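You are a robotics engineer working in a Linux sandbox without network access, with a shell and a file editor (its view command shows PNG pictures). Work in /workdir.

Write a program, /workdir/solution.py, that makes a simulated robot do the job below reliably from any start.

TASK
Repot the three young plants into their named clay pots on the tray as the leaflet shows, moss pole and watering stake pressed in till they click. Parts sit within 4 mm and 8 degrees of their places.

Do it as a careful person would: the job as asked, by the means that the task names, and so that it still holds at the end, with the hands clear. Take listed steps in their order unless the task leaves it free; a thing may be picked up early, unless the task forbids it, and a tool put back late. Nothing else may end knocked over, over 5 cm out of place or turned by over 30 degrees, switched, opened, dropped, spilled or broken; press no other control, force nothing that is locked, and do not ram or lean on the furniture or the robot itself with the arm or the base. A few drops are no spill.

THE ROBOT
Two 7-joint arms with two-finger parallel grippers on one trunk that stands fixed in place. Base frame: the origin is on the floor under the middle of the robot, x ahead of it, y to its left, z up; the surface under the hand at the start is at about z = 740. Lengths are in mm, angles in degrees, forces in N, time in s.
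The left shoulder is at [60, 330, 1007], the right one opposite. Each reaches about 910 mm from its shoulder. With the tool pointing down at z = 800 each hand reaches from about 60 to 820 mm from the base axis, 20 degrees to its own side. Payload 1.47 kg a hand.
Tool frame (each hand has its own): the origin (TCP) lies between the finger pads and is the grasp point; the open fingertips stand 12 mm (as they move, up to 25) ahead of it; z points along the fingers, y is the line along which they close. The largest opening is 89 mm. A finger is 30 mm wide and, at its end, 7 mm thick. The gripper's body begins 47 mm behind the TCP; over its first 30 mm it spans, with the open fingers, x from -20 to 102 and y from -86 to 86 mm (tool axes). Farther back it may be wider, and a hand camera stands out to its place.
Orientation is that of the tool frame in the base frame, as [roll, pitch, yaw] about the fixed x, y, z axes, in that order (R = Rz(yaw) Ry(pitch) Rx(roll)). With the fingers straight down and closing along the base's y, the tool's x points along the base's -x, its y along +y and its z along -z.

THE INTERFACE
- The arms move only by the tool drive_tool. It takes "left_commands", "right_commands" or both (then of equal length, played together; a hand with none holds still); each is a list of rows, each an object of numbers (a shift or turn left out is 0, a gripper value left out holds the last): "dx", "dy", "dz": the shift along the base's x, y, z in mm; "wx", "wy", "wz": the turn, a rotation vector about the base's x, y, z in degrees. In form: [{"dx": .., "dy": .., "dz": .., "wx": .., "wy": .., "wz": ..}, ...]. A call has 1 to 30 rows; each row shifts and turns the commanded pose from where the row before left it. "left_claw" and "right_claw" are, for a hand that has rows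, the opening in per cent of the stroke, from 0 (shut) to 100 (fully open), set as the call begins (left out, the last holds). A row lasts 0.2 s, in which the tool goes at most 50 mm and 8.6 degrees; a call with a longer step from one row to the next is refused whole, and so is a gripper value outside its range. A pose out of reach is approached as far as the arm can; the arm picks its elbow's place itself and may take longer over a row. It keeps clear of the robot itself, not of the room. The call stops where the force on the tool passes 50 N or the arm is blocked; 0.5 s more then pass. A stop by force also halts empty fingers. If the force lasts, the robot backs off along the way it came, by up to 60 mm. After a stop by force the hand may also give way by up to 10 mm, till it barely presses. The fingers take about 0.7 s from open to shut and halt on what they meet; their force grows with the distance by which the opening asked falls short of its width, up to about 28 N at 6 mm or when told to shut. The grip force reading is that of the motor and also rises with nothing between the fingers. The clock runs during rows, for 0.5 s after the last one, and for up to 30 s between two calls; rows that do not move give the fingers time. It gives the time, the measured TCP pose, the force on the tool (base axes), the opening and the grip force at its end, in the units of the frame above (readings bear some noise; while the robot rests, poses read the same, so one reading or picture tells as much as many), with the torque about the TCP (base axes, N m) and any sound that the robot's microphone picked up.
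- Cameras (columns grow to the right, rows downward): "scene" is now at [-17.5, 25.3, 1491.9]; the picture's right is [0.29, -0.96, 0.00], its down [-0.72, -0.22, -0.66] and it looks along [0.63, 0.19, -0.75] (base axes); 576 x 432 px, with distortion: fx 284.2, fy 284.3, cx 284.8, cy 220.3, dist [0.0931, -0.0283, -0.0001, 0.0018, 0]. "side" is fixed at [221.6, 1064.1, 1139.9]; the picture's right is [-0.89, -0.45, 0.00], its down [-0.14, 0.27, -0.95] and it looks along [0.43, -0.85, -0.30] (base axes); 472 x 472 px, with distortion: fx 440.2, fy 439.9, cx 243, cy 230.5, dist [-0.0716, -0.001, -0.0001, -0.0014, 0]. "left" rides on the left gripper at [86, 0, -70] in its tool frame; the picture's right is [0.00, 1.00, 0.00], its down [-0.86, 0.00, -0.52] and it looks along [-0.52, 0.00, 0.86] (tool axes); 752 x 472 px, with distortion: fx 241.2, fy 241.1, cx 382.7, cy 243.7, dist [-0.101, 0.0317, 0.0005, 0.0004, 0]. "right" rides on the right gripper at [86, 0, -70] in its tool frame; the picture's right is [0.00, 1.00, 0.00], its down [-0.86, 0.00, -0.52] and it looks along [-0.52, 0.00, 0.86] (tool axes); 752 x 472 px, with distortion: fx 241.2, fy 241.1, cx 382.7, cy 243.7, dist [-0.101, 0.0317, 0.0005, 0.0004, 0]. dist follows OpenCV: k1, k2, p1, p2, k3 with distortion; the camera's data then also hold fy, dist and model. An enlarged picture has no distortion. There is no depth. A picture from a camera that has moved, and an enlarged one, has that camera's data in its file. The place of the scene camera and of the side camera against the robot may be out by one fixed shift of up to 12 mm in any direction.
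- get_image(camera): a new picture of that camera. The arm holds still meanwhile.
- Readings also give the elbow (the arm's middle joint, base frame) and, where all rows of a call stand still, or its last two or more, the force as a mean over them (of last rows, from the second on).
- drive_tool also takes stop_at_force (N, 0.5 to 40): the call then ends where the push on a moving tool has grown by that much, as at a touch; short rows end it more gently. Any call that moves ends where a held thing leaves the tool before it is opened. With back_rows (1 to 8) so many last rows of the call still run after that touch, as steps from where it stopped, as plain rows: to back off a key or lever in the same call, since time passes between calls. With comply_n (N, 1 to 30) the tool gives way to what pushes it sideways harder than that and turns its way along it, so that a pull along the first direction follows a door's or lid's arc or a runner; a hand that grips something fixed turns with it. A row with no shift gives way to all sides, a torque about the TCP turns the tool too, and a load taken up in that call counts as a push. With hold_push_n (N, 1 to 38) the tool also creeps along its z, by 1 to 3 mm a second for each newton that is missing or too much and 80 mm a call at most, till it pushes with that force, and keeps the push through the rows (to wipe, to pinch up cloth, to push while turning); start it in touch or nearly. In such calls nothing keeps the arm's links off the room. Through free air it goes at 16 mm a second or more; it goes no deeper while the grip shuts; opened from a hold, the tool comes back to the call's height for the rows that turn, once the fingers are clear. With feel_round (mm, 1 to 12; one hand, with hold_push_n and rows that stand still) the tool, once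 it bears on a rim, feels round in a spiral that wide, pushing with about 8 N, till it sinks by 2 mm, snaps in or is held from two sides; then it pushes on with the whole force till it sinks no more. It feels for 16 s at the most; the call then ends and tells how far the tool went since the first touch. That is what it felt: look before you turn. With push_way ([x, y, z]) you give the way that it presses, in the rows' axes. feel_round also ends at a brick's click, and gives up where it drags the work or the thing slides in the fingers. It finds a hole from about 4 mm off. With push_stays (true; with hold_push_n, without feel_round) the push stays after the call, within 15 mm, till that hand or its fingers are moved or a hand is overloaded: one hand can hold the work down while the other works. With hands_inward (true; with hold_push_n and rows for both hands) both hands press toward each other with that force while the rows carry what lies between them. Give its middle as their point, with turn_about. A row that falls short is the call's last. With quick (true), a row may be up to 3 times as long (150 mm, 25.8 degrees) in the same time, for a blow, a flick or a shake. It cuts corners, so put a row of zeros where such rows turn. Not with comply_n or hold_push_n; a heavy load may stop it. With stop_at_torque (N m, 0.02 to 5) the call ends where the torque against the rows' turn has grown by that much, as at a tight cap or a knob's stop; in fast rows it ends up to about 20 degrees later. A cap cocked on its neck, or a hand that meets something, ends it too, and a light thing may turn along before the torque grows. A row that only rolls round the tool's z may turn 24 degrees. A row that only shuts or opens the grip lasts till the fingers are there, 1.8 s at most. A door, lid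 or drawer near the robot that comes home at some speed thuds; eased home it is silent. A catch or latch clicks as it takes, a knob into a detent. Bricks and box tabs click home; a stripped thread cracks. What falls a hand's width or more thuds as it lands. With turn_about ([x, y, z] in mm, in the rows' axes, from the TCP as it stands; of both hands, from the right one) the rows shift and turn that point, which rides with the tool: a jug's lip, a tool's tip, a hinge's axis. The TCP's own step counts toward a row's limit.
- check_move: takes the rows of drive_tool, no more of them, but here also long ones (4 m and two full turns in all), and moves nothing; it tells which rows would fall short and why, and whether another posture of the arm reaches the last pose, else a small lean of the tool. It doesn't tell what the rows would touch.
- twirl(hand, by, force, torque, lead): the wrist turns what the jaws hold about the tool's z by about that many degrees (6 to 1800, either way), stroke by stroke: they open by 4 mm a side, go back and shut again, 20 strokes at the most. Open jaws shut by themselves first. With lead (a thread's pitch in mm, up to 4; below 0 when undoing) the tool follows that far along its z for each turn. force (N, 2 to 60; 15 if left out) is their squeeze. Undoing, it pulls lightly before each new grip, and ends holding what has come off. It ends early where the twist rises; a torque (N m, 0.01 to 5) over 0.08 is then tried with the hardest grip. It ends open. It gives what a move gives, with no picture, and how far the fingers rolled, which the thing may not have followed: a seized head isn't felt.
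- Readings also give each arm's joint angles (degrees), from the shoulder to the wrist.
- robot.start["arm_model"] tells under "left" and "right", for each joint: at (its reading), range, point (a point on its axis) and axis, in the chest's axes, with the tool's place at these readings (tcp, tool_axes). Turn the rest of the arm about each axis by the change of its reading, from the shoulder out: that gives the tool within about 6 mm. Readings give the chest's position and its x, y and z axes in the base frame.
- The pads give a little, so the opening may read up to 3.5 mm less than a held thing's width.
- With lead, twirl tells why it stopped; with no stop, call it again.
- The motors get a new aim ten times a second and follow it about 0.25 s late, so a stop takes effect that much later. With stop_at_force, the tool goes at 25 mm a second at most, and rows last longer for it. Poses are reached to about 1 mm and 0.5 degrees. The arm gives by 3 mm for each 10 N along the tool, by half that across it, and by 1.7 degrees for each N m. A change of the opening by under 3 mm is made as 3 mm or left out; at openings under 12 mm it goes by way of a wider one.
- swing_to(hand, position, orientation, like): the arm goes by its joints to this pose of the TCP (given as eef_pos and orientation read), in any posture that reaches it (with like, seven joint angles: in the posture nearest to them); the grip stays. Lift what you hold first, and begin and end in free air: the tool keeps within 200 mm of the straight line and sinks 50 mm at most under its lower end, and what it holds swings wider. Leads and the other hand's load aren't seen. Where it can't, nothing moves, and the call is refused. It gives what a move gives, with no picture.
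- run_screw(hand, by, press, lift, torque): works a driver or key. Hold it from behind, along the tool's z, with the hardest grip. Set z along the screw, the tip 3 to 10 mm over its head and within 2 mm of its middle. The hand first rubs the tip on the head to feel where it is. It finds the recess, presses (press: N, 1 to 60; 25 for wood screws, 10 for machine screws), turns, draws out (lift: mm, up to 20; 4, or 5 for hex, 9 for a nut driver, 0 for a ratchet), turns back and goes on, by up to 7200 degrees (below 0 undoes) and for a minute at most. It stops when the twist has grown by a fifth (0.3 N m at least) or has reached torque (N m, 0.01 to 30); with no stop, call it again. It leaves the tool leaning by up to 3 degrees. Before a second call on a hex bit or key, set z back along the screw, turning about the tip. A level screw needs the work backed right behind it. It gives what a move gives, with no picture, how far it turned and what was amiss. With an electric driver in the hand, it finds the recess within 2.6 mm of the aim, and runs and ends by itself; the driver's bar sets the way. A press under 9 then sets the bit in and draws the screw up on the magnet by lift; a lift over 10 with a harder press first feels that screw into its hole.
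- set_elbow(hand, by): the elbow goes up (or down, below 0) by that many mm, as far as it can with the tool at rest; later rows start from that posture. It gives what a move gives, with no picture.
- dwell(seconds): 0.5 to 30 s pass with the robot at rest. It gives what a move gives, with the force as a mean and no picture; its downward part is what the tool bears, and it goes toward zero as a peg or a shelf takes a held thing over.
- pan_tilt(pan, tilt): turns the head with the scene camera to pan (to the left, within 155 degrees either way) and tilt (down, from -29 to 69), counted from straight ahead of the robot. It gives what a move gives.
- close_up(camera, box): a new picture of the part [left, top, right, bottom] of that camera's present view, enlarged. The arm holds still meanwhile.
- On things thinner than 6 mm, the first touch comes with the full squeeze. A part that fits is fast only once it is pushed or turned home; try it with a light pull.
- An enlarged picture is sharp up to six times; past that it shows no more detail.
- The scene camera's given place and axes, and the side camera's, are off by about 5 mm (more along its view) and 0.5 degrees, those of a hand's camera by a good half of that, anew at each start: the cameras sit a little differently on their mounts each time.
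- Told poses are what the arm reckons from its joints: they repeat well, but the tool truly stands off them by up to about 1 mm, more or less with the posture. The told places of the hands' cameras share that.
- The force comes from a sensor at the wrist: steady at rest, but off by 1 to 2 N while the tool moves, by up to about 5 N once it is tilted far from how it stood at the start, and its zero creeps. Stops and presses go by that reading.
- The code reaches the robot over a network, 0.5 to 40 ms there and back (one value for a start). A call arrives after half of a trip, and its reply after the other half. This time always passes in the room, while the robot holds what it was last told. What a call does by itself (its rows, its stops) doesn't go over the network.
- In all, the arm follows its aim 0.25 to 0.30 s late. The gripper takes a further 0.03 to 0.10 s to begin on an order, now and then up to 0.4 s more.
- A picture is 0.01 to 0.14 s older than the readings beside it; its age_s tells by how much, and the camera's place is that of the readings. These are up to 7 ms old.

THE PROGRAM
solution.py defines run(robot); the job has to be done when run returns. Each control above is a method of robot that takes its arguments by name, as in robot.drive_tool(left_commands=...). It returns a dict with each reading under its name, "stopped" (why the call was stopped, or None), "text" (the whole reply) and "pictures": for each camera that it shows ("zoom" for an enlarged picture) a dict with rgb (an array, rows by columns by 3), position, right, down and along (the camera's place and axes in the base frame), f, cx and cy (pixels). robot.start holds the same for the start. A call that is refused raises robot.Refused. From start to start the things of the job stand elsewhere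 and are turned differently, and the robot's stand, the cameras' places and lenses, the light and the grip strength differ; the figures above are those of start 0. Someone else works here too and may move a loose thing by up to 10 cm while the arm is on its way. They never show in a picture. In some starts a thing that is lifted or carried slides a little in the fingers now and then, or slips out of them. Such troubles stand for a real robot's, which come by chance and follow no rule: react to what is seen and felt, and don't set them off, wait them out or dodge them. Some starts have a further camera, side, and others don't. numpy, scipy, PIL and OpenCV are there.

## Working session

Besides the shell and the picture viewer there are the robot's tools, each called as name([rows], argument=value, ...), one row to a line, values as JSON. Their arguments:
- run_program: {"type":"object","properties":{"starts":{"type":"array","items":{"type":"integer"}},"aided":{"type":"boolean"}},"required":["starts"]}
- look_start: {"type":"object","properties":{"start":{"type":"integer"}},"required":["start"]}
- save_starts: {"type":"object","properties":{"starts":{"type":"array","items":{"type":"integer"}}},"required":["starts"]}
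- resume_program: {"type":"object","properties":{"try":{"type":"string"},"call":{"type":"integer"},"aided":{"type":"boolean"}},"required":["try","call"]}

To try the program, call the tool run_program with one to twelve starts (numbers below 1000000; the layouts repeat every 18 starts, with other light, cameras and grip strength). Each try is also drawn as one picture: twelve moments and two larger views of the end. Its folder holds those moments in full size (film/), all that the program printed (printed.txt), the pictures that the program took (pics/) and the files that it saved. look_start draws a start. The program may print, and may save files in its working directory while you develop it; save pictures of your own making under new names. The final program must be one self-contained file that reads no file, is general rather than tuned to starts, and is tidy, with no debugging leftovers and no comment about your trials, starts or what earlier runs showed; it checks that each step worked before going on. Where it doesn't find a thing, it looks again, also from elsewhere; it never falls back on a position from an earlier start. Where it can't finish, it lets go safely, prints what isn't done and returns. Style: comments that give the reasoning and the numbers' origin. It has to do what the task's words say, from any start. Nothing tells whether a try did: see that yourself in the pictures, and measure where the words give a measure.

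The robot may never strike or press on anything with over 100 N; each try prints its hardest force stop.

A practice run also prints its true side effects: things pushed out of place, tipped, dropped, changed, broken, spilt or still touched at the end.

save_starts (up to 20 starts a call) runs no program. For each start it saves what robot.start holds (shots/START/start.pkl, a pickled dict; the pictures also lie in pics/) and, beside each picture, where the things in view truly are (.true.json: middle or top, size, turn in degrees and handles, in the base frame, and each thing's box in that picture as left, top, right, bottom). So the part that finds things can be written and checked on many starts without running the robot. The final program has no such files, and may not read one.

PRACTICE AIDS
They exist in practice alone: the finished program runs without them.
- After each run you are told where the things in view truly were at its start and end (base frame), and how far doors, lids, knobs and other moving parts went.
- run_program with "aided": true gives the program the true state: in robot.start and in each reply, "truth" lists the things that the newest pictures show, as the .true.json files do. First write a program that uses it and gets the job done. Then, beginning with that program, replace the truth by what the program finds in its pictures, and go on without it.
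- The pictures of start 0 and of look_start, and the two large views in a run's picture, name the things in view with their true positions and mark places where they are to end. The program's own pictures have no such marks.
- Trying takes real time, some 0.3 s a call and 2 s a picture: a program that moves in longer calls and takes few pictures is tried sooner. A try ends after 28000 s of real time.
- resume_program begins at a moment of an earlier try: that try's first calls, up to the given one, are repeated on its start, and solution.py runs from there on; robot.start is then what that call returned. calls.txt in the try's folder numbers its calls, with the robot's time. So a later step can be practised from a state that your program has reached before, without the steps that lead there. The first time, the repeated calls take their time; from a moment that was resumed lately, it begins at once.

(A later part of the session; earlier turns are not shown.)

```bash
cd /workdir && cat src/50_things.py
```

```text
# ---------------------------------------------------------------- the parts
# Sizes are measured on close pictures. Each part's frame stands at the middle of its foot.

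BENCH = 740.0


def lathe(profile, centre=(0, 0), spacing=4.0):
    """Surface points of a profile [(radius, z), ...] turned about the vertical."""
    steps = [np.linspace(a, b, int(norm(np.subtract(a, b)) / spacing) + 2)[:-1] for a, b in zip(profile, profile[1:])]
    return np.vstack([ring(r, z, int(2 * np.pi * r / spacing) + 1, centre) for r, z in np.vstack(steps + [profile[-1:]])])


def sheet(corner, edge_a, edge_b, spacing=5.0):
    a, b = (np.linspace(0, 1, int(norm(edge) / spacing) + 2) for edge in (edge_a, edge_b))
    return (np.array(corner, float) + a[:, None, None] * np.array(edge_a) + b[None, :, None] * np.array(edge_b)).reshape(-1, 3)


def walls(length, width, height, spacing=5.0):
    corners = np.array([(1, 1, 0), (-1, 1, 0), (-1, -1, 0), (1, -1, 0), (1, 1, 0)]) * (length / 2, width / 2, 0)
    return np.vstack([sheet(a, b - a, height * UP, spacing) for a, b in zip(corners, corners[1:])])


def slab(centre, length, width, height):
    top = sheet((-length / 2, -width / 2, height), (length, 0, 0), (0, width, 0), 14)
    return np.vstack([walls(length, width, height, 14), top]) + (*centre, BENCH)


def stalk(joints, radius=2.6):
    line = np.vstack([np.linspace(a, b, int(norm(np.subtract(a, b)) / 3) + 2) for a, b in zip(joints, joints[1:])])
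    return (line[:, None] + ring(radius, 0, 6)).reshape(-1, 3)


def leaf(base, tip, blade):
    """The two halves of a leaf's border, from its stalk to its tip. The blade gives one half in hundredths of the rib:
    along it, across it and out of its plane."""
    rib = np.subtract(tip, base)
    side = unit(np.cross(UP, rib))
    return [base + np.array(blade) / 100 @ np.array([rib, way * norm(rib) * side, np.cross(rib, side)]) for way in (1, -1)]


def leaf_surface(half):
    border = np.vstack([np.linspace(a, b, 3, endpoint=False) for a, b in zip(half, half[1:])])
    rib = half[-1] - half[0]
    feet = half[0] + np.clip((border - half[0]) @ rib / (rib @ rib) - 0.1, 0, 1)[:, None] * rib
    return np.linspace(feet, border, 7).reshape(-1, 3)


def leaf_edges(half):
    runs = np.diff(half, axis=0)
    outward = np.cross(unit(runs), unit(np.cross(half[:-1] - half[0], runs).sum(0)))
    return np.vstack([np.c_[half[:-1] + share * runs, unit(runs), outward, np.tile(GREEN, (len(runs), 1))]
                      for share in (0.12, 0.37, 0.63, 0.88)])


def first_hit(eye, points, triangles):
    """Where the ray from the eye to each point first meets a triangle, in parts of its length; inf where it meets none."""
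    corners = triangles - eye
    weights = np.einsum("tij,nj->nti", np.linalg.pinv(corners.transpose(0, 2, 1)), points - eye)
    return np.where((weights > 0).all(-1), 1 / np.maximum(weights.sum(-1), 1e-9), np.inf).min(1)


def as_balls(points, radius=2.0, grain=11.0):
    _, first = np.unique(np.round(points / grain), axis=0, return_index=True)
    return np.c_[points[first], np.full(len(first), radius)]


class Thing:
    """A part on the bench; T is its pose as last seen. A part that is carried also has: slack, how much wider
    than the grip the fingers stand on the way in and out; lifts, the rise that frees it on the bench and in
    a holder; turns, the yaws that look alike; guarded, the height over its place from which it is aimed; entry, the
    height at which it is past all that it could land on; drop, how far it has to fall. sure is the match from which
    it counts as seen, swivel how many degrees it may well turn in the fingers, noise how many millimetres its place
    there is seen amiss, and sunk how much of it a holder hides."""

    turns, round = (0.0,), False
    drop, guarded, entry, sure, swivel, noise, sunk = 0.0, 16.0, 5.5, 0.5, 0.2, 2.5, 0.0
    screens = np.zeros((0, 4))

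    def __init__(self, name, cloud):
        self.name, self.cloud, self.balls = name, cloud, as_balls(cloud)
        self.T, self.table = None, None

    @property
    def at(self):
        return self.T[:3, 3]

    def points(self):
        return apply(self.T, self.cloud)

    def outline(self, eye):
        """The edges that a camera at eye (in the part's frame) should see."""
        return np.vstack(self.edges(eye))

    def lift_at(self, T):
        """The straight rise that frees the part where it stands, at T."""
        return self.lifts[int(T[2, 3] > BENCH + 7)]

    def grip_table(self):
        """The tool's poses on the part, the width between the fingers, and how much each grip is disliked."""
        if self.table is None:
            self.table = [np.array(column, float) for column in zip(*self.grips())]
        return self.table

    def shun(self, k):
        """After trouble with a grip, another is tried first."""
        self.grip_table()[2][k] += 8


class Tray(Thing):
    """Its x runs to the right along the rings, as in the leaflet."""

    PITCH, FLOOR = 135.0, 4.0

    def __init__(self):
        rings = [lathe([(38, 4), (40, 12), (45, 12)], (k * self.PITCH, 0)) for k in (-1, 0, 1)]
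        super().__init__("tray", np.vstack([walls(410, 125, 20), *rings]))

    def edges(self, eye):
        rim, foot = box_edges(411.5, 126.5, 19, TEAL, 20), box_edges(405, 120, 2, TEAL, 20)
        return [rim[~facing(eye, rim, 0.15)], foot[facing(eye, foot, 0.15)],
                *(circle_edge(radius, 12, way * LIGHT, 24, (k * self.PITCH, 0))
                  for radius, way in ((45, 1), (40, -1)) for k in (-1, 0, 1))]

    def ring(self, k):
        return self.T @ pose((k * self.PITCH, 0, self.FLOOR))

    @staticmethod
    def bears(T, point):
        """Whether the point is over the floor of a tray at T."""
        return bool(np.all(np.abs(apply(inverse(T), point)[:2]) < (200, 60)))


class Pack(Thing):
    """Its x runs from the elephant ear's cup to the monstera's."""

    PITCH, FLOOR = 115.0, 8.0

    def __init__(self):
        cups = [lathe([(35, 4), (44, 68), (47.5, 71), (47, 75), (44, 75)], (k * self.PITCH, 0)) for k in (-1, 0, 1)]
        super().__init__("nursery pack", np.vstack([walls(322, 85, 4), *cups]))
        self.screens = np.array([(k * self.PITCH, 0, z, 41 + z / 10) for k in (-1, 0, 1) for z in (20, 45)])

    def edges(self, eye):
        rims = np.vstack([circle_edge(48, 74, -LIGHT, 32, (k * self.PITCH, 0)) for k in (-1, 0, 1)])
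        plate = box_edges(322, 85, 2, -LIGHT)
        return [rims[~facing(eye, rims, 0.13)], plate[facing(eye, plate, -0.15)]]

    def cup(self, k):
        return self.T @ pose((k * self.PITCH, 0, self.FLOOR))


class Block(Thing):
    """Its x runs from the stake's hole to the pole's."""

    def __init__(self):
        top = sheet((-52, -20, 38), np.array([104, 0, 0]), np.array([0, 40, 0]))
        super().__init__("cane block", np.vstack([walls(116, 60, 5), walls(104, 40, 38), top]))

    def edges(self, eye):
        top, base = box_edges(104, 44, 38, WARM, spacing=5), box_edges(116, 60, 3, WARM, spacing=5)
        return [top[~facing(eye, top, -0.2)], base[facing(eye, base, -0.2)]]

    def hole(self, k):
        return self.T @ pose((30 * k, 0, 6))


class Leaflet(Thing):
    """An A3 card that leans back on a stand; only its place matters. Its x runs to the right along its lower edge."""

    SLOPE = np.array([0.0, 134.0, 265.0])

    def __init__(self):
        super().__init__("leaflet", np.vstack([sheet((-212, 0, 0), (424, 0, 0), edge, 8) for edge in (self.SLOPE, (0, 193, 0))]))

    def edges(self, eye):
        sides = [line_edge((way * 210, 3, 6), (way * 210, 0, 0) + 0.4 * self.SLOPE, (way, 0, 0), LIGHT) for way in (1, -1)]
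        return [line_edge((-205, 0, 1), (205, 0, 1), (0, -1, 0), LIGHT, 40), *sides]


class Pot(Thing):
    """Too wide for the jaws, so it is pinched by its rim. Its two labels face its y and -y;
    their lettering reaches that many degrees to either side."""

    FLOOR, HEIGHT = 5.0, 101.0
    round, swivel = True, 3.0
    slack, lifts, turns = (22, 16), (35.0, 35.0), (0.0, 180.0)

    def __init__(self, name, lettering):
        self.lettering = lettering
        super().__init__(name, lathe([(0, 8), (31, 8), (48.7, 100), (53, 101), (54.5, 98), (54, 82), (49, 81), (35.7, 0)]))

    def edges(self, eye):
        outer, foot = circle_edge(54.6, 99.4, ANY, 72), circle_edge(35.7, 0, ANY)
        return [outer[~facing(eye, outer, 0.1)], circle_edge(49, 100.6, -LIGHT, 72), foot[facing(eye, foot, 0.3)],
                flank_edges(eye, (37.3, 8), (45.3, 57), ANY)]

    def grips(self):
        """The pads lie along the wall, which leans by 10 degrees; about their normal the hand may tilt freely."""
        for azimuth in range(0, 360, 15):
            for tilt in (0, 15, -15, 30, -30, 45, -45):
                for roll in (0, 180):
                    axes = rot((1, 0, 0), -10) @ tool_axes(0, tilt, roll)
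                    yield upright(0, 0, 0, azimuth) @ pose((0, 49.4, 95), axes), 10, (tilt / 40) ** 2


class Disc(Thing):
    THICK = 8.0
    drop, entry, round = 28.0, 10.0, True
    slack, lifts, turns = (20, 7), (35.0, 90.0), np.arange(0.0, 360, 30)

    def __init__(self, name):
        super().__init__(name, lathe([(28, 0), (28, 8), (6, 8), (6, 28), (4, 31), (0, 31)], spacing=3.0))

    def edges(self, eye):
        top, foot = circle_edge(28, self.THICK, LIGHT), circle_edge(28, 2, LIGHT)
        return [top[~facing(eye, top)], foot[facing(eye, top)]]

    def grips(self):
        """The fingertips take the top 16 mm of the peg, or as much as leaves their corner 4 mm over the disc. As they reach
        only 52 mm into a pot, the disc has to fall the last bit."""
        for azimuth in range(0, 360, 30):
            for tilt in (0, 8, 16, 24, 40, 55, 65):
                for roll in (0, 180):
                    axes, beyond = tool_axes(azimuth, tilt, roll), tilt / 5.5
                    height = max(15, self.THICK + 4 - beyond * axes[2, 2] + 15 * abs(axes[2, 0]))
                    yield pose((0, 0, height), axes) @ pose((0, 0, beyond - tip_reach(12))), 12, (tilt / 30) ** 2


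class Plant(Thing):
    """A root ball with a stout stub to hold it by; the leaves lean toward its -y."""

    SOCKET, SEAT = (0.0, 22.0), 40.0
    # Toppled, it lies on the flank of its root ball, which flares by 9.2 degrees from a radius of 30 mm.
    FALLEN = pose((0, 0, 29.6), rot((0, 1, 0), 80.8))
    guarded, entry, sure, swivel, noise = 36.0, 16.0, 0.42, 3.0, 4.6
    slack, lifts = (22, 30), (40.0, 105.0)

    def __init__(self, name, stub, top, girths, blade, shoots, holds):
        self.stub, self.top, self.girths, self.holds = stub, top, girths, holds
        self.joints = [np.array(joints, float) for joints, _ in shoots]
        halves = [half for joints, tip in shoots for half in leaf(joints[-1], tip, blade)]
        self.borders = np.vstack([leaf_edges(half) for half in halves])
        self.leaves = np.vstack([leaf_surface(half) for half in halves])
        self.facets = np.array([(0.9 * half[0] + 0.1 * half[-1], a, b) for half in halves for a, b in zip(half, half[1:])])
        self.stalks = np.vstack([stalk(joints) for joints in self.joints])
        self.ball = lathe([(0, 0), (30, 0), (41, 68), (36, 74), (0, 76)])
        self.screens = as_balls(lathe([(5, 80), (5, top)], stub), 5.0, 7.0)
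        super().__init__(name, np.vstack([self.ball, lathe([(8.5, 72), (8.5, top), (0, top)], stub), self.leaves, self.stalks]))

    def edges(self, eye):
        soil, foot = circle_edge(41.3, 70.5, WARM, 64), circle_edge(29, 0, WARM, 24)
        bark = WARM if self.stub[1] > 0 else GREEN
        edges = [soil[facing(eye, soil, 0.16) == (eye[2] < 70)], foot[facing(eye, foot, 0.2) == (eye[2] > 0)],
                 flank_edges(eye, (30.2, 6), (39.2, 62), WARM),
                 flank_edges(eye, (self.girths[0], 84), (self.girths[0], self.top - 12), bark, 12, self.stub)]
        # A leaf that is seen edge-on shows its curl rather than its border.
        slant = np.sum(np.cross(self.borders[:, 3:6], self.borders[:, 6:9]) * unit(eye - self.borders[:, :3]), 1)
        edges.append(self.borders[np.abs(slant) > 0.25])
        if self.stub[1] < 0 and eye[2] > 90:
            edges += [circle_edge(radius, 76, way * LIGHT, 24, self.SOCKET) for radius, way in ((11, 1), (7.7, -1))]
        for joints in self.joints:
            for a, b in zip(joints, joints[1:]):
                side = self.girths[1] * unit(np.cross(b - a, eye - a))
                edges += [line_edge(a + d, b + d, unit(d), GREEN, int(norm(b - a) / 6) + 2)[1:] for d in (side, -side)]
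        return edges

    def outline(self, eye):
        """Leaves hide what is behind them, and green doesn't show against them."""
        edges = super().outline(eye)
        hit = first_hit(eye, edges[:, :3] + 2.5 * edges[:, 6:9], self.facets)
        return edges[hit > np.where((edges[:, 9:] == GREEN).all(1), 100, 1)]

    def grips(self):
        """The jaws are centred on all that comes between them, stalks included. The last grips, round the root ball,
        only serve to stand a fallen plant up."""
        core = np.vstack([self.stalks, lathe([(8.5, 72), (8.5, self.top)], self.stub, 1.5)])
        for azimuths, tilt, roll, height, beyond, aside, lean, dislike in self.holds:
            for azimuth in azimuths:
                axes = rot(heading(azimuth), lean * np.sign(heading(azimuth)[0])) @ tool_axes(azimuth, tilt, roll)
                tool = pose((*self.stub, height), axes) @ pose((aside, 0, beyond - 24))
                x, y, z = apply(inverse(tool), core).T
                y = y[(np.abs(x) < 15) & (np.abs(z + 3) < 27)]
                yield tool @ pose((0, (y.min() + y.max()) / 2, 0)), round(np.ptp(y)), dislike
        for azimuth in range(0, 360, 15):
            yield pose((0, 0, 36), tool_axes(azimuth, 70, 180)) @ pose((0, 0, -8)), 77, np.inf


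class Cane(Thing):
    """The moss pole or the watering stake: a peg of 32 mm under a body that is held near its top."""

    PEG = 32.0
    guarded, entry, swivel, noise, sunk = 44.0, 22.0, 2.5, 2.0, 30.0
    slack, turns, round = (26, 14), np.arange(0.0, 360, 15), True

    def __init__(self, name, body, lift):
        super().__init__(name, lathe([(0, 0), (5, 4), (5, self.PEG), *body, (0, body[-1][1])], spacing=3.0))
        self.body, (self.radius, self.length) = body, body[-1]
        self.lifts = (50.0, lift)

    def edges(self, eye):
        """Seen from the side, only the lower end tells how far off the cane is and how it leans."""
        top = circle_edge(self.radius + 0.25, self.length, WARM if eye[2] > self.length + 30 else ANY, 32)
        edges = [top[facing(eye, top) == (eye[2] < self.length)],
                 *(flank_edges(eye, a, b, WARM, int((b[1] - a[1]) / 5)) for a, b in zip(self.body, self.body[1:]))]
        if norm(eye[:2]) > 80:
            shoulder = circle_edge(*self.body[0], ANY, 48)
            edges += [shoulder[facing(eye, shoulder, 0.1)],
                      flank_edges(eye, (1, -3.5), (4.6, 7.5), ANY, 7), flank_edges(eye, (4.6, 9), (4.6, 22), ANY, 4)]
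        return edges + [circle_edge(10.5, self.length, -LIGHT, 32)] * bool(self.length < 150 < eye[2])

    def grips(self):
        """The camera should be well to the side, from where it sees the peg."""
        for azimuth in range(0, 360, 15):
            for tilt in (0, 15, 30, 45, 60, 75):
                for roll in (0, 180):
                    tool = pose((0, 0, self.length - 14), tool_axes(azimuth, tilt, roll)) @ pose((0, 0, -5))
                    yield tool, round(2 * self.radius), (tilt / 60) ** 2 + 3 * (norm((tool @ MOUNT)[:2, 3]) < 90)


def make_plants():
    """Each plant: its stub's place and top, the radii of stub and stalks, the leaf's blade, the shoots and the holds.
    A shoot is its stalk's bends and its leaf's tip, triangulated from pictures. A hold is a way for the fingers between
    the stalks: azimuths, tilt, roll, height, how far the tips pass the stub, shift aside, lean, and dislike."""
    return [Plant("monstera", (0, -8), 133, (8.1, 1.8),
                  [(-4, 1, 5), (-20, 7, 2), (-29, 21, 2), (-21, 36, 4), (-8, 43, 3), (11, 46, 1), (36, 45, 4),
                   (65, 32, 2), (100, 0, 0)],
                  [([(-3.5, -13.5, 86), (-10.5, -16, 97), (-16, -19, 110), (-19.5, -22.6, 130), (-22.3, -27, 166)],
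                    (-40, -42.5, 126)),
                   ([(3.5, -13.5, 86), (10.5, -16, 97), (16, -19, 110), (19.5, -22.6, 130), (22.3, -27, 175.5)],
                    (40, -42.5, 135.5)),
                   ([(0, -14, 86), (0, -19, 110), (0, -24, 140), (0, -30.2, 211.4)], (0, -58.2, 162.8))],
                  [((2,), 84, 180, 105, 14, 0, 4.5, 2), ((178,), 80, 180, 106, 14, 0, 4.5, 2),
                   ((44,), 85, 180, 110, 11, 0, 7, 0.5), ((130,), 84, 180, 111, 11, 0, 7, 0), ((-43,), 60, 180, 105, 12, 0, 5, 0),
                   ((43,), 75, 180, 101, 10, 0, 7, 0.5), ((-90,), 45, 180, 114, -0.5, 0, 0, 0)]),
            Plant("money tree", (0, 8), 146, (8.8, 1.55),
                  [(-3, 1, 7), (-21, 28, 1), (-16, 52, -9), (3, 72, -18), (15, 58, -7), (19, 46, 2), (38, 57, -1), (62, 59, -6),
                   (58, 37, 3), (48, 18, 10), (72, 12, 6), (100, 0, 0)],
                  [([(0, 1.5, 129), (-6, -2.6, 135), (-13.5, -9, 148), (-21.5, -18.5, 179.5)], (-44, -46.8, 170.5)),
                   ([(0, 1.5, 129), (6, -2.6, 135), (13, -8, 148), (21.5, -18.5, 189.5)], (44, -46.8, 181)),
                   ([(0, 1.5, 129), (0, -6, 148), (0, -14.5, 175), (0, -26, 212.5)], (0, -62.4, 204))],
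                  [(range(-180, 1, 15), 60, 180, 106, 14, 0, 0, 0), (range(-180, 180, 15), 75, 180, 105, 12, 0, 0, 0),
                   (range(-135, -44, 15), 40, 0, 104, 12, 0, 0, 1), (range(-180, 180, 15), 85, 180, 107, 12, 0, 0, 0.5)]),
            Plant("elephant ear", (0, -12), 124, (9.7, 2.8),
                  [(-6, 2, 0), (-19, 4, 2), (-30, 12, 1), (-35, 23, 1), (-25, 38, 1), (-13, 45, 0), (8, 48, 0), (32, 47, 1),
                   (59, 35, 0), (100, 0, 0)],
                  [([(-1, -21, 82), (-4, -23.6, 110), (-6.4, -28, 140), (-8.3, -34.5, 185), (-10.7, -39.5, 229.8)],
                    (-18.1, -57.8, 168.2)),
                   ([(1, -22, 82), (8, -24.5, 110), (13.3, -27.5, 140), (18.1, -34.8, 184.5)], (29, -48.6, 135.3))],
                  [((-81,), 30, 0, 102, 13, 0, 0, 0.5), ((-81,), 45, 0, 104, 11, 0, 0, 0),
                   ((-81,), 60, 180, 105, 11, 0, 0, 0), ((-81,), 75, 180, 106, 10, 0, 0, 0),
                   ((-22,), 72, 180, 108, 13, 0, 4.5, 0.5), ((-3,), 77, 180, 108, 15, 0, 4.5, 0.5),
                   ((99,), 85, 180, 104, 13, 0, 0, 12)])]
```

```bash
cd /workdir && cat src/65_hands.py src/70_plans.py
```

```text
# ---------------------------------------------------------------- moving a hand

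class Trouble(Exception):
    """A step did not go as it should."""


class Hand:
    STROKE = 88.8

    def __init__(self, rig, name, side):
        self.rig, self.name, self.side = rig, name, side
        self.kinematics = Kinematics(rig.state["arm_model"][name], np.array(rig.state["chest position"]))
        self.gape = self.STROKE
        # The part in the fingers, its pose in the tool's frame, and the pose to back out to from round a part.
        self.load, self.hold, self.exit = None, None, None
        self.clicked, self.slipped = False, False
        # Beside the bench, where the arm hides nothing from the head and is out of the other's way.
        self.rest = pose((220, 800 * side, 1130), tool_axes(65 * side, 20, 90 * side))

    def reading(self, key):
        return np.array(self.rig.state[f"{self.name}_{key}"], float)

    @property
    def tool(self):
        return pose(self.reading("eef_pos"), Rotation.from_euler("xyz", self.reading("orientation"), degrees=True).as_matrix())

    @property
    def angles(self):
        return self.reading("joint angles")

    @property
    def opening(self):
        return float(self.reading("opening"))

    @property
    def at_rest(self):
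        return norm(self.tool[:3, 3] - self.rest[:3, 3]) < 20

    def balls(self):
        if self.load is None:
            return hand_balls(self.gape)
        return np.vstack([hand_balls(round(self.opening)), placed(self.hold, self.load.balls)[0]])

    def call(self, rows, **options):
        self.rig.state = self.rig.robot.drive_tool(**{self.name + "_commands": rows}, **options)
        self.clicked |= any(line.startswith("heard") and "snap" in line for line in self.rig.state["text"].splitlines())
        if self.load is not None:
            self.load.T = self.tool @ self.hold
            # Even a stalk reads over 2 mm.
            if self.opening < 1:
                name, self.load, self.slipped = self.load.name, None, True
                raise Trouble(f"the {name} slipped out of the fingers")
            if self.opening < 12 and isinstance(self.load, Plant) and not self.slipped:
                self.report_slide()
        return self.rig.state["stopped"]

    def report_slide(self):
        """A plant that has slid off its stub hangs by the stalks, about 35 mm lower."""
        self.hold, self.slipped = self.hold @ pose(-35 * UP), True
        self.load.T = self.tool @ self.hold
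        raise Trouble(f"the {self.load.name} slid down in the fingers")

    def drive(self, tools, **options):
        """Through the poses, one a row, and one row at rest. Gives why it was stopped, or None."""
        tools = [self.tool, *tools]
        rows = [dict(zip(("dx", "dy", "dz", "wx", "wy", "wz"), np.r_[b[:3, 3] - a[:3, 3], turn_between(a, b)].tolist()))
                for a, b in zip(tools, tools[1:])] + [{}]
        for part in np.array_split(np.array(rows), (len(rows) + 29) // 30):
            stopped = self.call(list(part), **options)
            if stopped:
                return stopped
        return None

    def follow(self, legs, pace=(44.0, 7.8), **options):
        stopped = self.drive([tool for leg in legs for tool in leg.paced(*pace)], **options)
        if stopped:
            raise Trouble(f"the {self.name} arm was stopped: {stopped}")
        if norm(self.tool[:3, 3] - legs[-1].end[:3, 3]) > 8 or norm(turn_between(self.tool, legs[-1].end)) > 4:
            raise Trouble(f"the {self.name} arm fell short")

    def glide(self, goal, pace=(22.0, 5.0), **options):
        self.follow([Leg(self.tool, goal)], pace, **options)

    def settle(self, goal, within=0.5):
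        """A move ends up to 1.5 mm off; a second, short one takes that out."""
        for _ in range(2):
            if norm(self.tool[:3, 3] - goal[:3, 3]) > within or norm(turn_between(self.tool, goal)) > within / 2:
                self.glide(goal)

    def feel(self, goal, force, step=5.0):
        """Straight toward goal till the push grows by force. True if something was touched."""
        if self.drive(Leg(self.tool, goal).steps(step, 2.0), stop_at_force=force):
            return True
        # Against less force the springy arm just stays behind its aim, which then has to be taken back.
        lag = (goal - self.tool)[:3, 3]
        if norm(lag) > 3.5:
            self.drive(Leg(self.tool, shifted(self.tool, -lag)).steps())
        return norm(lag) > 3.5

    def claw(self, gape):
        return {self.name + "_claw": float(np.clip(100 * gape / self.STROKE, 0, 100))}

    def set_claw(self, gape):
        self.gape = gape
        self.call([{}], **self.claw(gape))

    def swing(self, angles):
        goal = self.kinematics.chain(angles)[0]
        orientation = Rotation.from_matrix(goal[:3, :3]).as_euler("xyz", degrees=True)
        self.rig.state = self.rig.robot.swing_to(hand=self.name, position=goal[:3, 3].tolist(),
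                                                 orientation=orientation.tolist(), like=np.array(angles).tolist())
        if self.rig.state["stopped"]:
            raise Trouble(f"the {self.name} arm was stopped: {self.rig.state['stopped']}")


# ---------------------------------------------------------------- choosing a grip

class Bench:
    """The parts as last seen, and the fixed things round them."""

    def __init__(self):
        self.tray, self.pack, self.block, self.leaflet = Tray(), Pack(), Block(), Leaflet()
        self.pots = [Pot("terracotta pot", 25), Pot("cream pot", 29), Pot("slate pot", 33)]
        self.discs = [Disc(f"drain disc for the {pot.name}") for pot in self.pots]
        self.plants = make_plants()
        self.canes = [Cane("moss pole", [(12.15, 35), (12.15, 222)], 205.0),
                      Cane("watering stake", [(8.25, 32), (8.25, 76), (14.1, 94), (14.1, 124)], 70.0)]
        self.things = [self.tray, self.pack, self.block, *self.pots, *self.discs, *self.plants, *self.canes, self.leaflet]
        # The robot's columns and mast with the margin that it keeps, the fence, and the neighbours' kits.
        self.fixed = [lathe([(90, 740), (90, 1090), (0, 1090)], (60, y), 14) for y in (330, -330)] + [
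            lathe([(70, 740), (70, 1550)], (-60, 0), 14), sheet((945, -900, BENCH), (0, 1800, 0), (0, 0, 700), 15),
            sheet((835, -370, BENCH), (0, -400, 0), (110, 0, 270), 12), slab((665, -425), 330, 230, 25),
            slab((665, -690), 330, 300, 150), slab((620, 940), 440, 300, 150)]

    def space(self, without=(), extra=()):
        parts = [thing.points() for thing in self.things if thing.T is not None and thing not in without]
        return Space(self.fixed + parts + list(extra), BENCH)

    def home(self, thing):
        """The part that takes the thing, and the thing's pose in it, as the leaflet shows."""
        if thing in self.pots:
            return self.tray, self.tray.ring(self.pots.index(thing) - 1)
        if thing in self.canes:
            plant = self.plants[2 * self.canes.index(thing)]
            return plant, plant.T @ pose((*Plant.SOCKET, Plant.SEAT))
        pot = self.pots[(self.discs + self.plants).index(thing) % 3]
        height = Pot.FLOOR + Disc.THICK * (thing in self.plants)
        return pot, upright(*pot.at + height * UP, yaw_of(self.tray.T) + 110 * (thing is self.plants[2]))

    def due(self, thing):
        """The thing's pose if all the parts under it sat exactly in their places."""
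        holder, place = self.home(thing)
        if holder in self.plants:
            return self.due(holder) @ inverse(holder.T) @ place
        return shifted(place, (self.due(holder) - holder.T)[:3, 3]) if holder in self.pots else place

    def is_home(self, thing, distance=8.0, angle=12.0):
        """A disc's or cane's yaw is set as it is put in, and not judged afterward."""
        if any(part.T is None for part in (thing, self.tray, *self.pots, *(self.plants if thing in self.canes else ()))):
            return False
        return norm(thing.at - self.home(thing)[1][:3, 3]) < distance and (len(thing.turns) > 2 or abs(self.skew(thing)) <= angle)

    def skew(self, thing):
        return wrap(yaw_of(thing.T) - yaw_of(self.home(thing)[1]), 360 / len(thing.turns))

    def cane_in(self, plant):
        return next((cane for cane in self.canes if self.is_home(cane) and self.home(cane)[0] is plant), None)


class Move:
    """One part carried by one hand: the tool's pose in the part's frame, where the part is taken and set down,
    and the ways (in the tool's frame) by which the open hand comes and leaves. A final move takes it home."""

    def __init__(self, hand, thing, k, source, target, way_in, way_out):
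        self.hand, self.thing, self.k, self.source, self.target = hand, thing, k, source, target
        self.grip, self.width, _ = (column[k] for column in thing.grip_table())
        self.gape, self.release = np.minimum(self.width + np.array(thing.slack), Hand.STROKE)
        self.way_in, self.way_out, self.descent, self.final = way_in, way_out, None, True
        self.pick = (hand, k, source.tobytes())

    def pick_poses(self):
        grasp = self.source @ self.grip
        return [grasp @ pose(self.way_in), grasp, shifted(grasp, self.thing.lift_at(self.source) * UP)]

    def put_poses(self):
        seat = self.target @ self.grip
        return [shifted(seat, self.thing.lift_at(self.target) * UP), seat, seat @ pose(self.way_out)]


class Planner:
    WAY, LEAST_GAP, FAIR = 70.0, 2.0, 14.0

    def __init__(self, bench, thing):
        self.bench, self.thing = bench, thing
        self.grips, self.widths, self.dislike = thing.grip_table()
        self.usual = np.flatnonzero(np.isfinite(self.dislike))
        self.others, self.own = bench.space(without=[thing]), Space([thing.cloud], -1000)
        # What has been worked out already, and the picks that no way leads down to.
        self.known, self.cut_off = {}, set()
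        # Free spots on the bench, for all but a cane, which can't stand by itself.
        grid = np.array([(x, y, BENCH) for x in (420, 490, 560, 630, 700) for y in range(-250, 620, 70)])
        columns = np.array([[(x, y, BENCH + z, 60) for z in (30, 130, 230)] for x, y, _ in grid])
        self.spots = [upright(*spot, yaw) for spot in grid[self.others.gaps(columns, floor=False) > 20]
                      for yaw in range(0, 360, 30 if thing.round else 20) if not isinstance(thing, Cane)]

    def spots_nearby(self):
        spots = [upright(*T[:3, 3], yaw_of(self.thing.T)) for T in self.spots if yaw_of(T) == 0]
        return sorted(spots, key=lambda T: norm(T[:3, 3] - self.thing.at))[:5]

    def sweep(self, space, tool, shift, balls):
        """The least gap along a straight move: roughly first, then, as leaves are thin, every 5 mm."""
        for spacing in (24, 5):
            tools = np.tile(tool, (int(norm(shift) / spacing) + 2, 1, 1))
            tools[:, :3, 3] += np.linspace(np.zeros(3), shift, len(tools))
            gap = space.gaps(placed(tools, balls)).min()
            if not self.LEAST_GAP <= gap < 18:
                break
        return gap

    def access(self, k, T, leaving):
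        """With the part at T: the least gap round the hand at grip k, on its best way to it, and that way."""
        grip, gape = self.grips[k], min(self.widths[k] + self.thing.slack[leaving], Hand.STROKE)
        key = (np.round(T @ grip, 2) + 0.0).tobytes(), gape
            opened, shut = hand_balls(gape), hand_balls(self.widths[k])
            gap, best = self.others.gaps(placed(T @ grip, opened))[0], (-1.0, None)
            if gap >= self.LEAST_GAP:
                gap = min(gap, self.sweep(self.others, T @ grip, self.thing.lift_at(T) * UP, shut))
            if gap >= self.LEAST_GAP:
                for way in self.WAY * unit(np.array([-grip[:3, 2], UP - grip[:3, 2], -grip[:3, 2] * (1, 1, 0.01), UP])):
                    least = min(gap, self.sweep(self.own, grip, way, opened),
                                self.sweep(self.others, T @ grip, T[:3, :3] @ way, opened))
                    if least > best[0] + 1.0:
                        best = (least, way @ grip[:3, :3])
                    if least > min(gap - 1, 7):
                        break
            self.known[key] = best

    def comfort(self, hand, places, which):
        """For [place, grip of which, bend of the wrist]: the arm's cost there or lifted off it, and joints 5 and 7."""
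        low, high = np.split(self.postures(hand, [*places, *(shifted(T, self.thing.lift_at(T) * UP) for T in places)], which), 2)
        low[..., 0] = np.maximum(low[..., 0], high[..., 0])
        return low

    def postures(self, hand, places, which):
        """The cost is inf where the arm can't reach or its links would touch something."""
        tools = (np.array(places)[:, None] @ self.grips[which][None]).reshape(-1, 4, 4)
        # On a round part many pairs of place and grip come to the same pose of the tool.
        _, first, same = np.unique(np.round(tools, 2).reshape(-1, 16) + 0.0, axis=0, return_index=True, return_inverse=True)
        tools = tools[first]
        table = np.tile([np.inf, 0, 0], (len(tools), 2, 1))
        flange = tools[:, :3, 3] - norm(hand.kinematics.hand) * tools[:, :3, 2]
        near = np.flatnonzero(np.linalg.norm(flange - hand.kinematics.shoulder, axis=1) < hand.kinematics.stretch + 80)
        for part in np.array_split(near, len(near) // 500 + 1) if len(near) else ():
            q, elbows, wrists, forearms, cost = hand.kinematics.best(tools[part], 12.0)
            fine = np.nonzero(np.isfinite(cost))
            if len(fine[0]):
                links = arm_balls(tools[part[fine[0]]], elbows[fine], wrists[fine], forearms[fine])
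                cost[fine] = np.where(self.others.gaps(links) > 8, cost[fine], np.inf)
            table[part] = np.stack([cost, q[..., 4], q[..., 6]], -1)
        return table[same.ravel()].reshape(len(places), -1, 2, 3)

    @staticmethod
    def effort(a, b):
        """The cost of going between two entries of comfort. A wrist that has to turn far runs into its stops."""
        return (a[..., 0] + b[..., 0] + np.sum(((a[..., 1:] - b[..., 1:]) / 130) ** 4, -1)).min(-1)

    @staticmethod
    def tightness(gap):
        return (max(10.0 - gap, 0.0) / 3.5) ** 2

    def moves(self, hands, source, targets, enough=25):
        """The best moves from source to any of the targets, as (cost, move)."""
        candidates = []
        for hand, extra in hands:
            first = self.comfort(hand, [source], np.arange(len(self.grips)))[0]
            which = np.flatnonzero(np.isfinite(first[..., 0].min(1) + self.dislike))
            if len(which):
                turn = np.array([wrap(yaw_of(target) - yaw_of(source)) / 150 for target in targets]) ** 2
                cost = self.effort(first[which], self.comfort(hand, targets, which)) + self.dislike[which] + extra + turn[:, None]
                candidates += [(cost[j, i], hand, which[i], j) for j, i in zip(*np.nonzero(np.isfinite(cost)))]
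        found = []
        for cost, hand, k, j in sorted(candidates, key=lambda entry: entry[0]):
            if len(found) >= enough and (cost > found[0][0] or len(found) >= 6 * enough):
                break
            gap_in, way_in = self.access(k, source, False)
            if gap_in >= self.LEAST_GAP:
                gap_out, way_out = self.access(k, targets[j], True)
                if gap_out >= self.LEAST_GAP:
                    move = Move(hand, self.thing, k, source, targets[j], way_in, way_out)
                    found.append((cost + self.tightness(gap_in) + self.tightness(gap_out), move))
                    found.sort(key=lambda entry: entry[0])
        return found

    def usable(self, hands, places, leaving, count):
        """The count best grips at any of the places, as (cost of the grip, hand, k, its entry of comfort)."""
        candidates, found = [], []
        for hand, extra in hands:
            table = self.comfort(hand, places, self.usual)
            cost = table[..., 0].min(-1) + self.dislike[self.usual] + extra
            candidates += [(cost[j, k], hand, k, j, table[j, k]) for j, k in zip(*np.nonzero(np.isfinite(cost)))]
        for cost, hand, k, j, entry in sorted(candidates, key=lambda entry: entry[0]):
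            gap, _ = self.access(k, places[j], leaving)
            if gap >= self.LEAST_GAP and not any(other[1:3] == (hand, k) for other in found):
                found.append((cost - entry[:, 0].min() + self.tightness(gap), hand, k, entry))
            if len(found) == count:
                break
        return found

    def on_spots(self, hand, k):
        """The entries of comfort for grip k at every free spot."""
        if (hand, k) not in self.known:
            self.known[hand, k] = self.comfort(hand, self.spots, [k])[:, 0]
        return self.known[hand, k]

    def stopovers(self, hands, source, targets, stops):
        """Moves to a free spot from which the part should reach a target with stops - 1 further stopovers,
        as (cost of the whole chain, move), the cheapest first."""
        starts, ends = self.usable(hands, [source], False, 14), self.usable(hands, targets, True, 14)
        if not (self.spots and starts and ends):
            return
        first, last = (np.array([cost + self.effort(entry, self.on_spots(hand, k)) for cost, hand, k, entry in grips])
                       for grips in (starts, ends))
        rest = last.min(0)
        if stops > 1:
            tables = [self.on_spots(hand, k) for hand, _ in hands for k in self.usual[::len(self.usual) // 8 + 1]]
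            near = np.argsort(rest)[:60]
            rest = np.min([(self.effort(table[:, None], table[None, near]) + rest[near]).min(1) for table in tables], 0)
        way = sum(np.array([norm(spot[:3, 3] - T[:3, 3]) for spot in self.spots]) for T in (source, targets[0]))
        rest = rest + way / 400
        for j in np.argsort(first.min(0) + rest)[:80]:
            for i in np.argsort(first[:, j])[:3]:
                _, hand, k, _ = starts[i]
                gap, way_out = self.access(k, self.spots[j], True)
                move = Move(hand, self.thing, k, source, self.spots[j], self.access(k, source, False)[1], way_out)
                if np.isfinite(first[i, j] + rest[j]) and gap >= self.LEAST_GAP and move.pick not in self.cut_off:
                    yield first[i, j] + rest[j], move
                    break

    def turnable(self, move):
        """A quick test of the joints alone, before the costly one."""
        kinematics, (_, grasp, lifted), (above, seat, _) = move.hand.kinematics, move.pick_poses(), move.put_poses()
        for posture in kinematics.postures(grasp):
            for whole in level_legs(lifted, above):
                middle = whole.at([0.5])[0]
                for bow, rise in ((70, 50), (-30, 140)):
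                    top = shifted(middle, bow * unit((kinematics.shoulder - middle[:3, 3]) * (1, 1, 0)) + rise * UP)
                    legs = chain_of([grasp, lifted, top, above, seat], True)
                    if kinematics.follow(posture, np.concatenate([leg.steps(35, 8) for leg in legs])) is not None:
                        return True
        return False

    def rehearsed(self, move, ease=0.0):
        """True if the arm can be led through the whole move, from free air back to free air."""
        if not (ease or self.turnable(move)):
            return False
        kinematics, pick, put = move.hand.kinematics, move.pick_poses(), move.put_poses()
        before, after = (Router(kinematics, self.bench.space([self.thing], [apply(T, self.thing.cloud)]), hand_balls(gape), ease)
                         for T, gape in ((move.source, move.gape), (move.target, move.release)))
        load = placed(inverse(move.grip), self.thing.balls)[0]
        loaded = Router(kinematics, self.others, np.vstack([hand_balls(move.width), load]), ease)
        for move.descent in before.descents(pick):
            _, angles = loaded.carry(move.descent[2], pick[2], put[0], put[1:])
            if angles is not None and any(True for _ in after.climbs(angles, put[2])):
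                return True
        if move.descent is None:
            self.cut_off.add(move.pick)
        return False

    def renewed(self, move):
        """True if a move planned earlier still works, now that the part stands where it does."""
        move.source = self.thing.T
        gap, move.way_in = self.access(move.k, move.source, False)
        return gap >= self.LEAST_GAP and any(self.rehearsed(move, ease) for ease in (0.0, 0.5))

    def chain(self, hands, source, targets, stops, limit, tries):
        """A rehearsed list of moves with that many stopovers and a cost under limit, or an empty one."""
        moves = self.stopovers(hands, source, targets, stops) if stops else self.moves(hands, source, targets, tries)
        for cost, move in islice((entry for entry in moves if entry[1].pick not in self.cut_off), tries):
            if cost < limit and self.rehearsed(move):
                move.final = not stops
                rest = self.chain(hands, move.target, targets, stops - 1, limit, 4) if stops else []
                if rest or not stops:
                    return [move] + rest
        return []

    def choose(self, hands, targets):
        """The moves that take the part to one of the targets. A stopover is better than a cramped grip."""
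        for stops, limit in ((0, self.FAIR), (1, 2 * self.FAIR), (0, np.inf), (2, np.inf), (1, np.inf)):
            moves = self.chain(hands, self.thing.T, targets, stops, limit, 20)
            if moves:
                return moves
        return []
```

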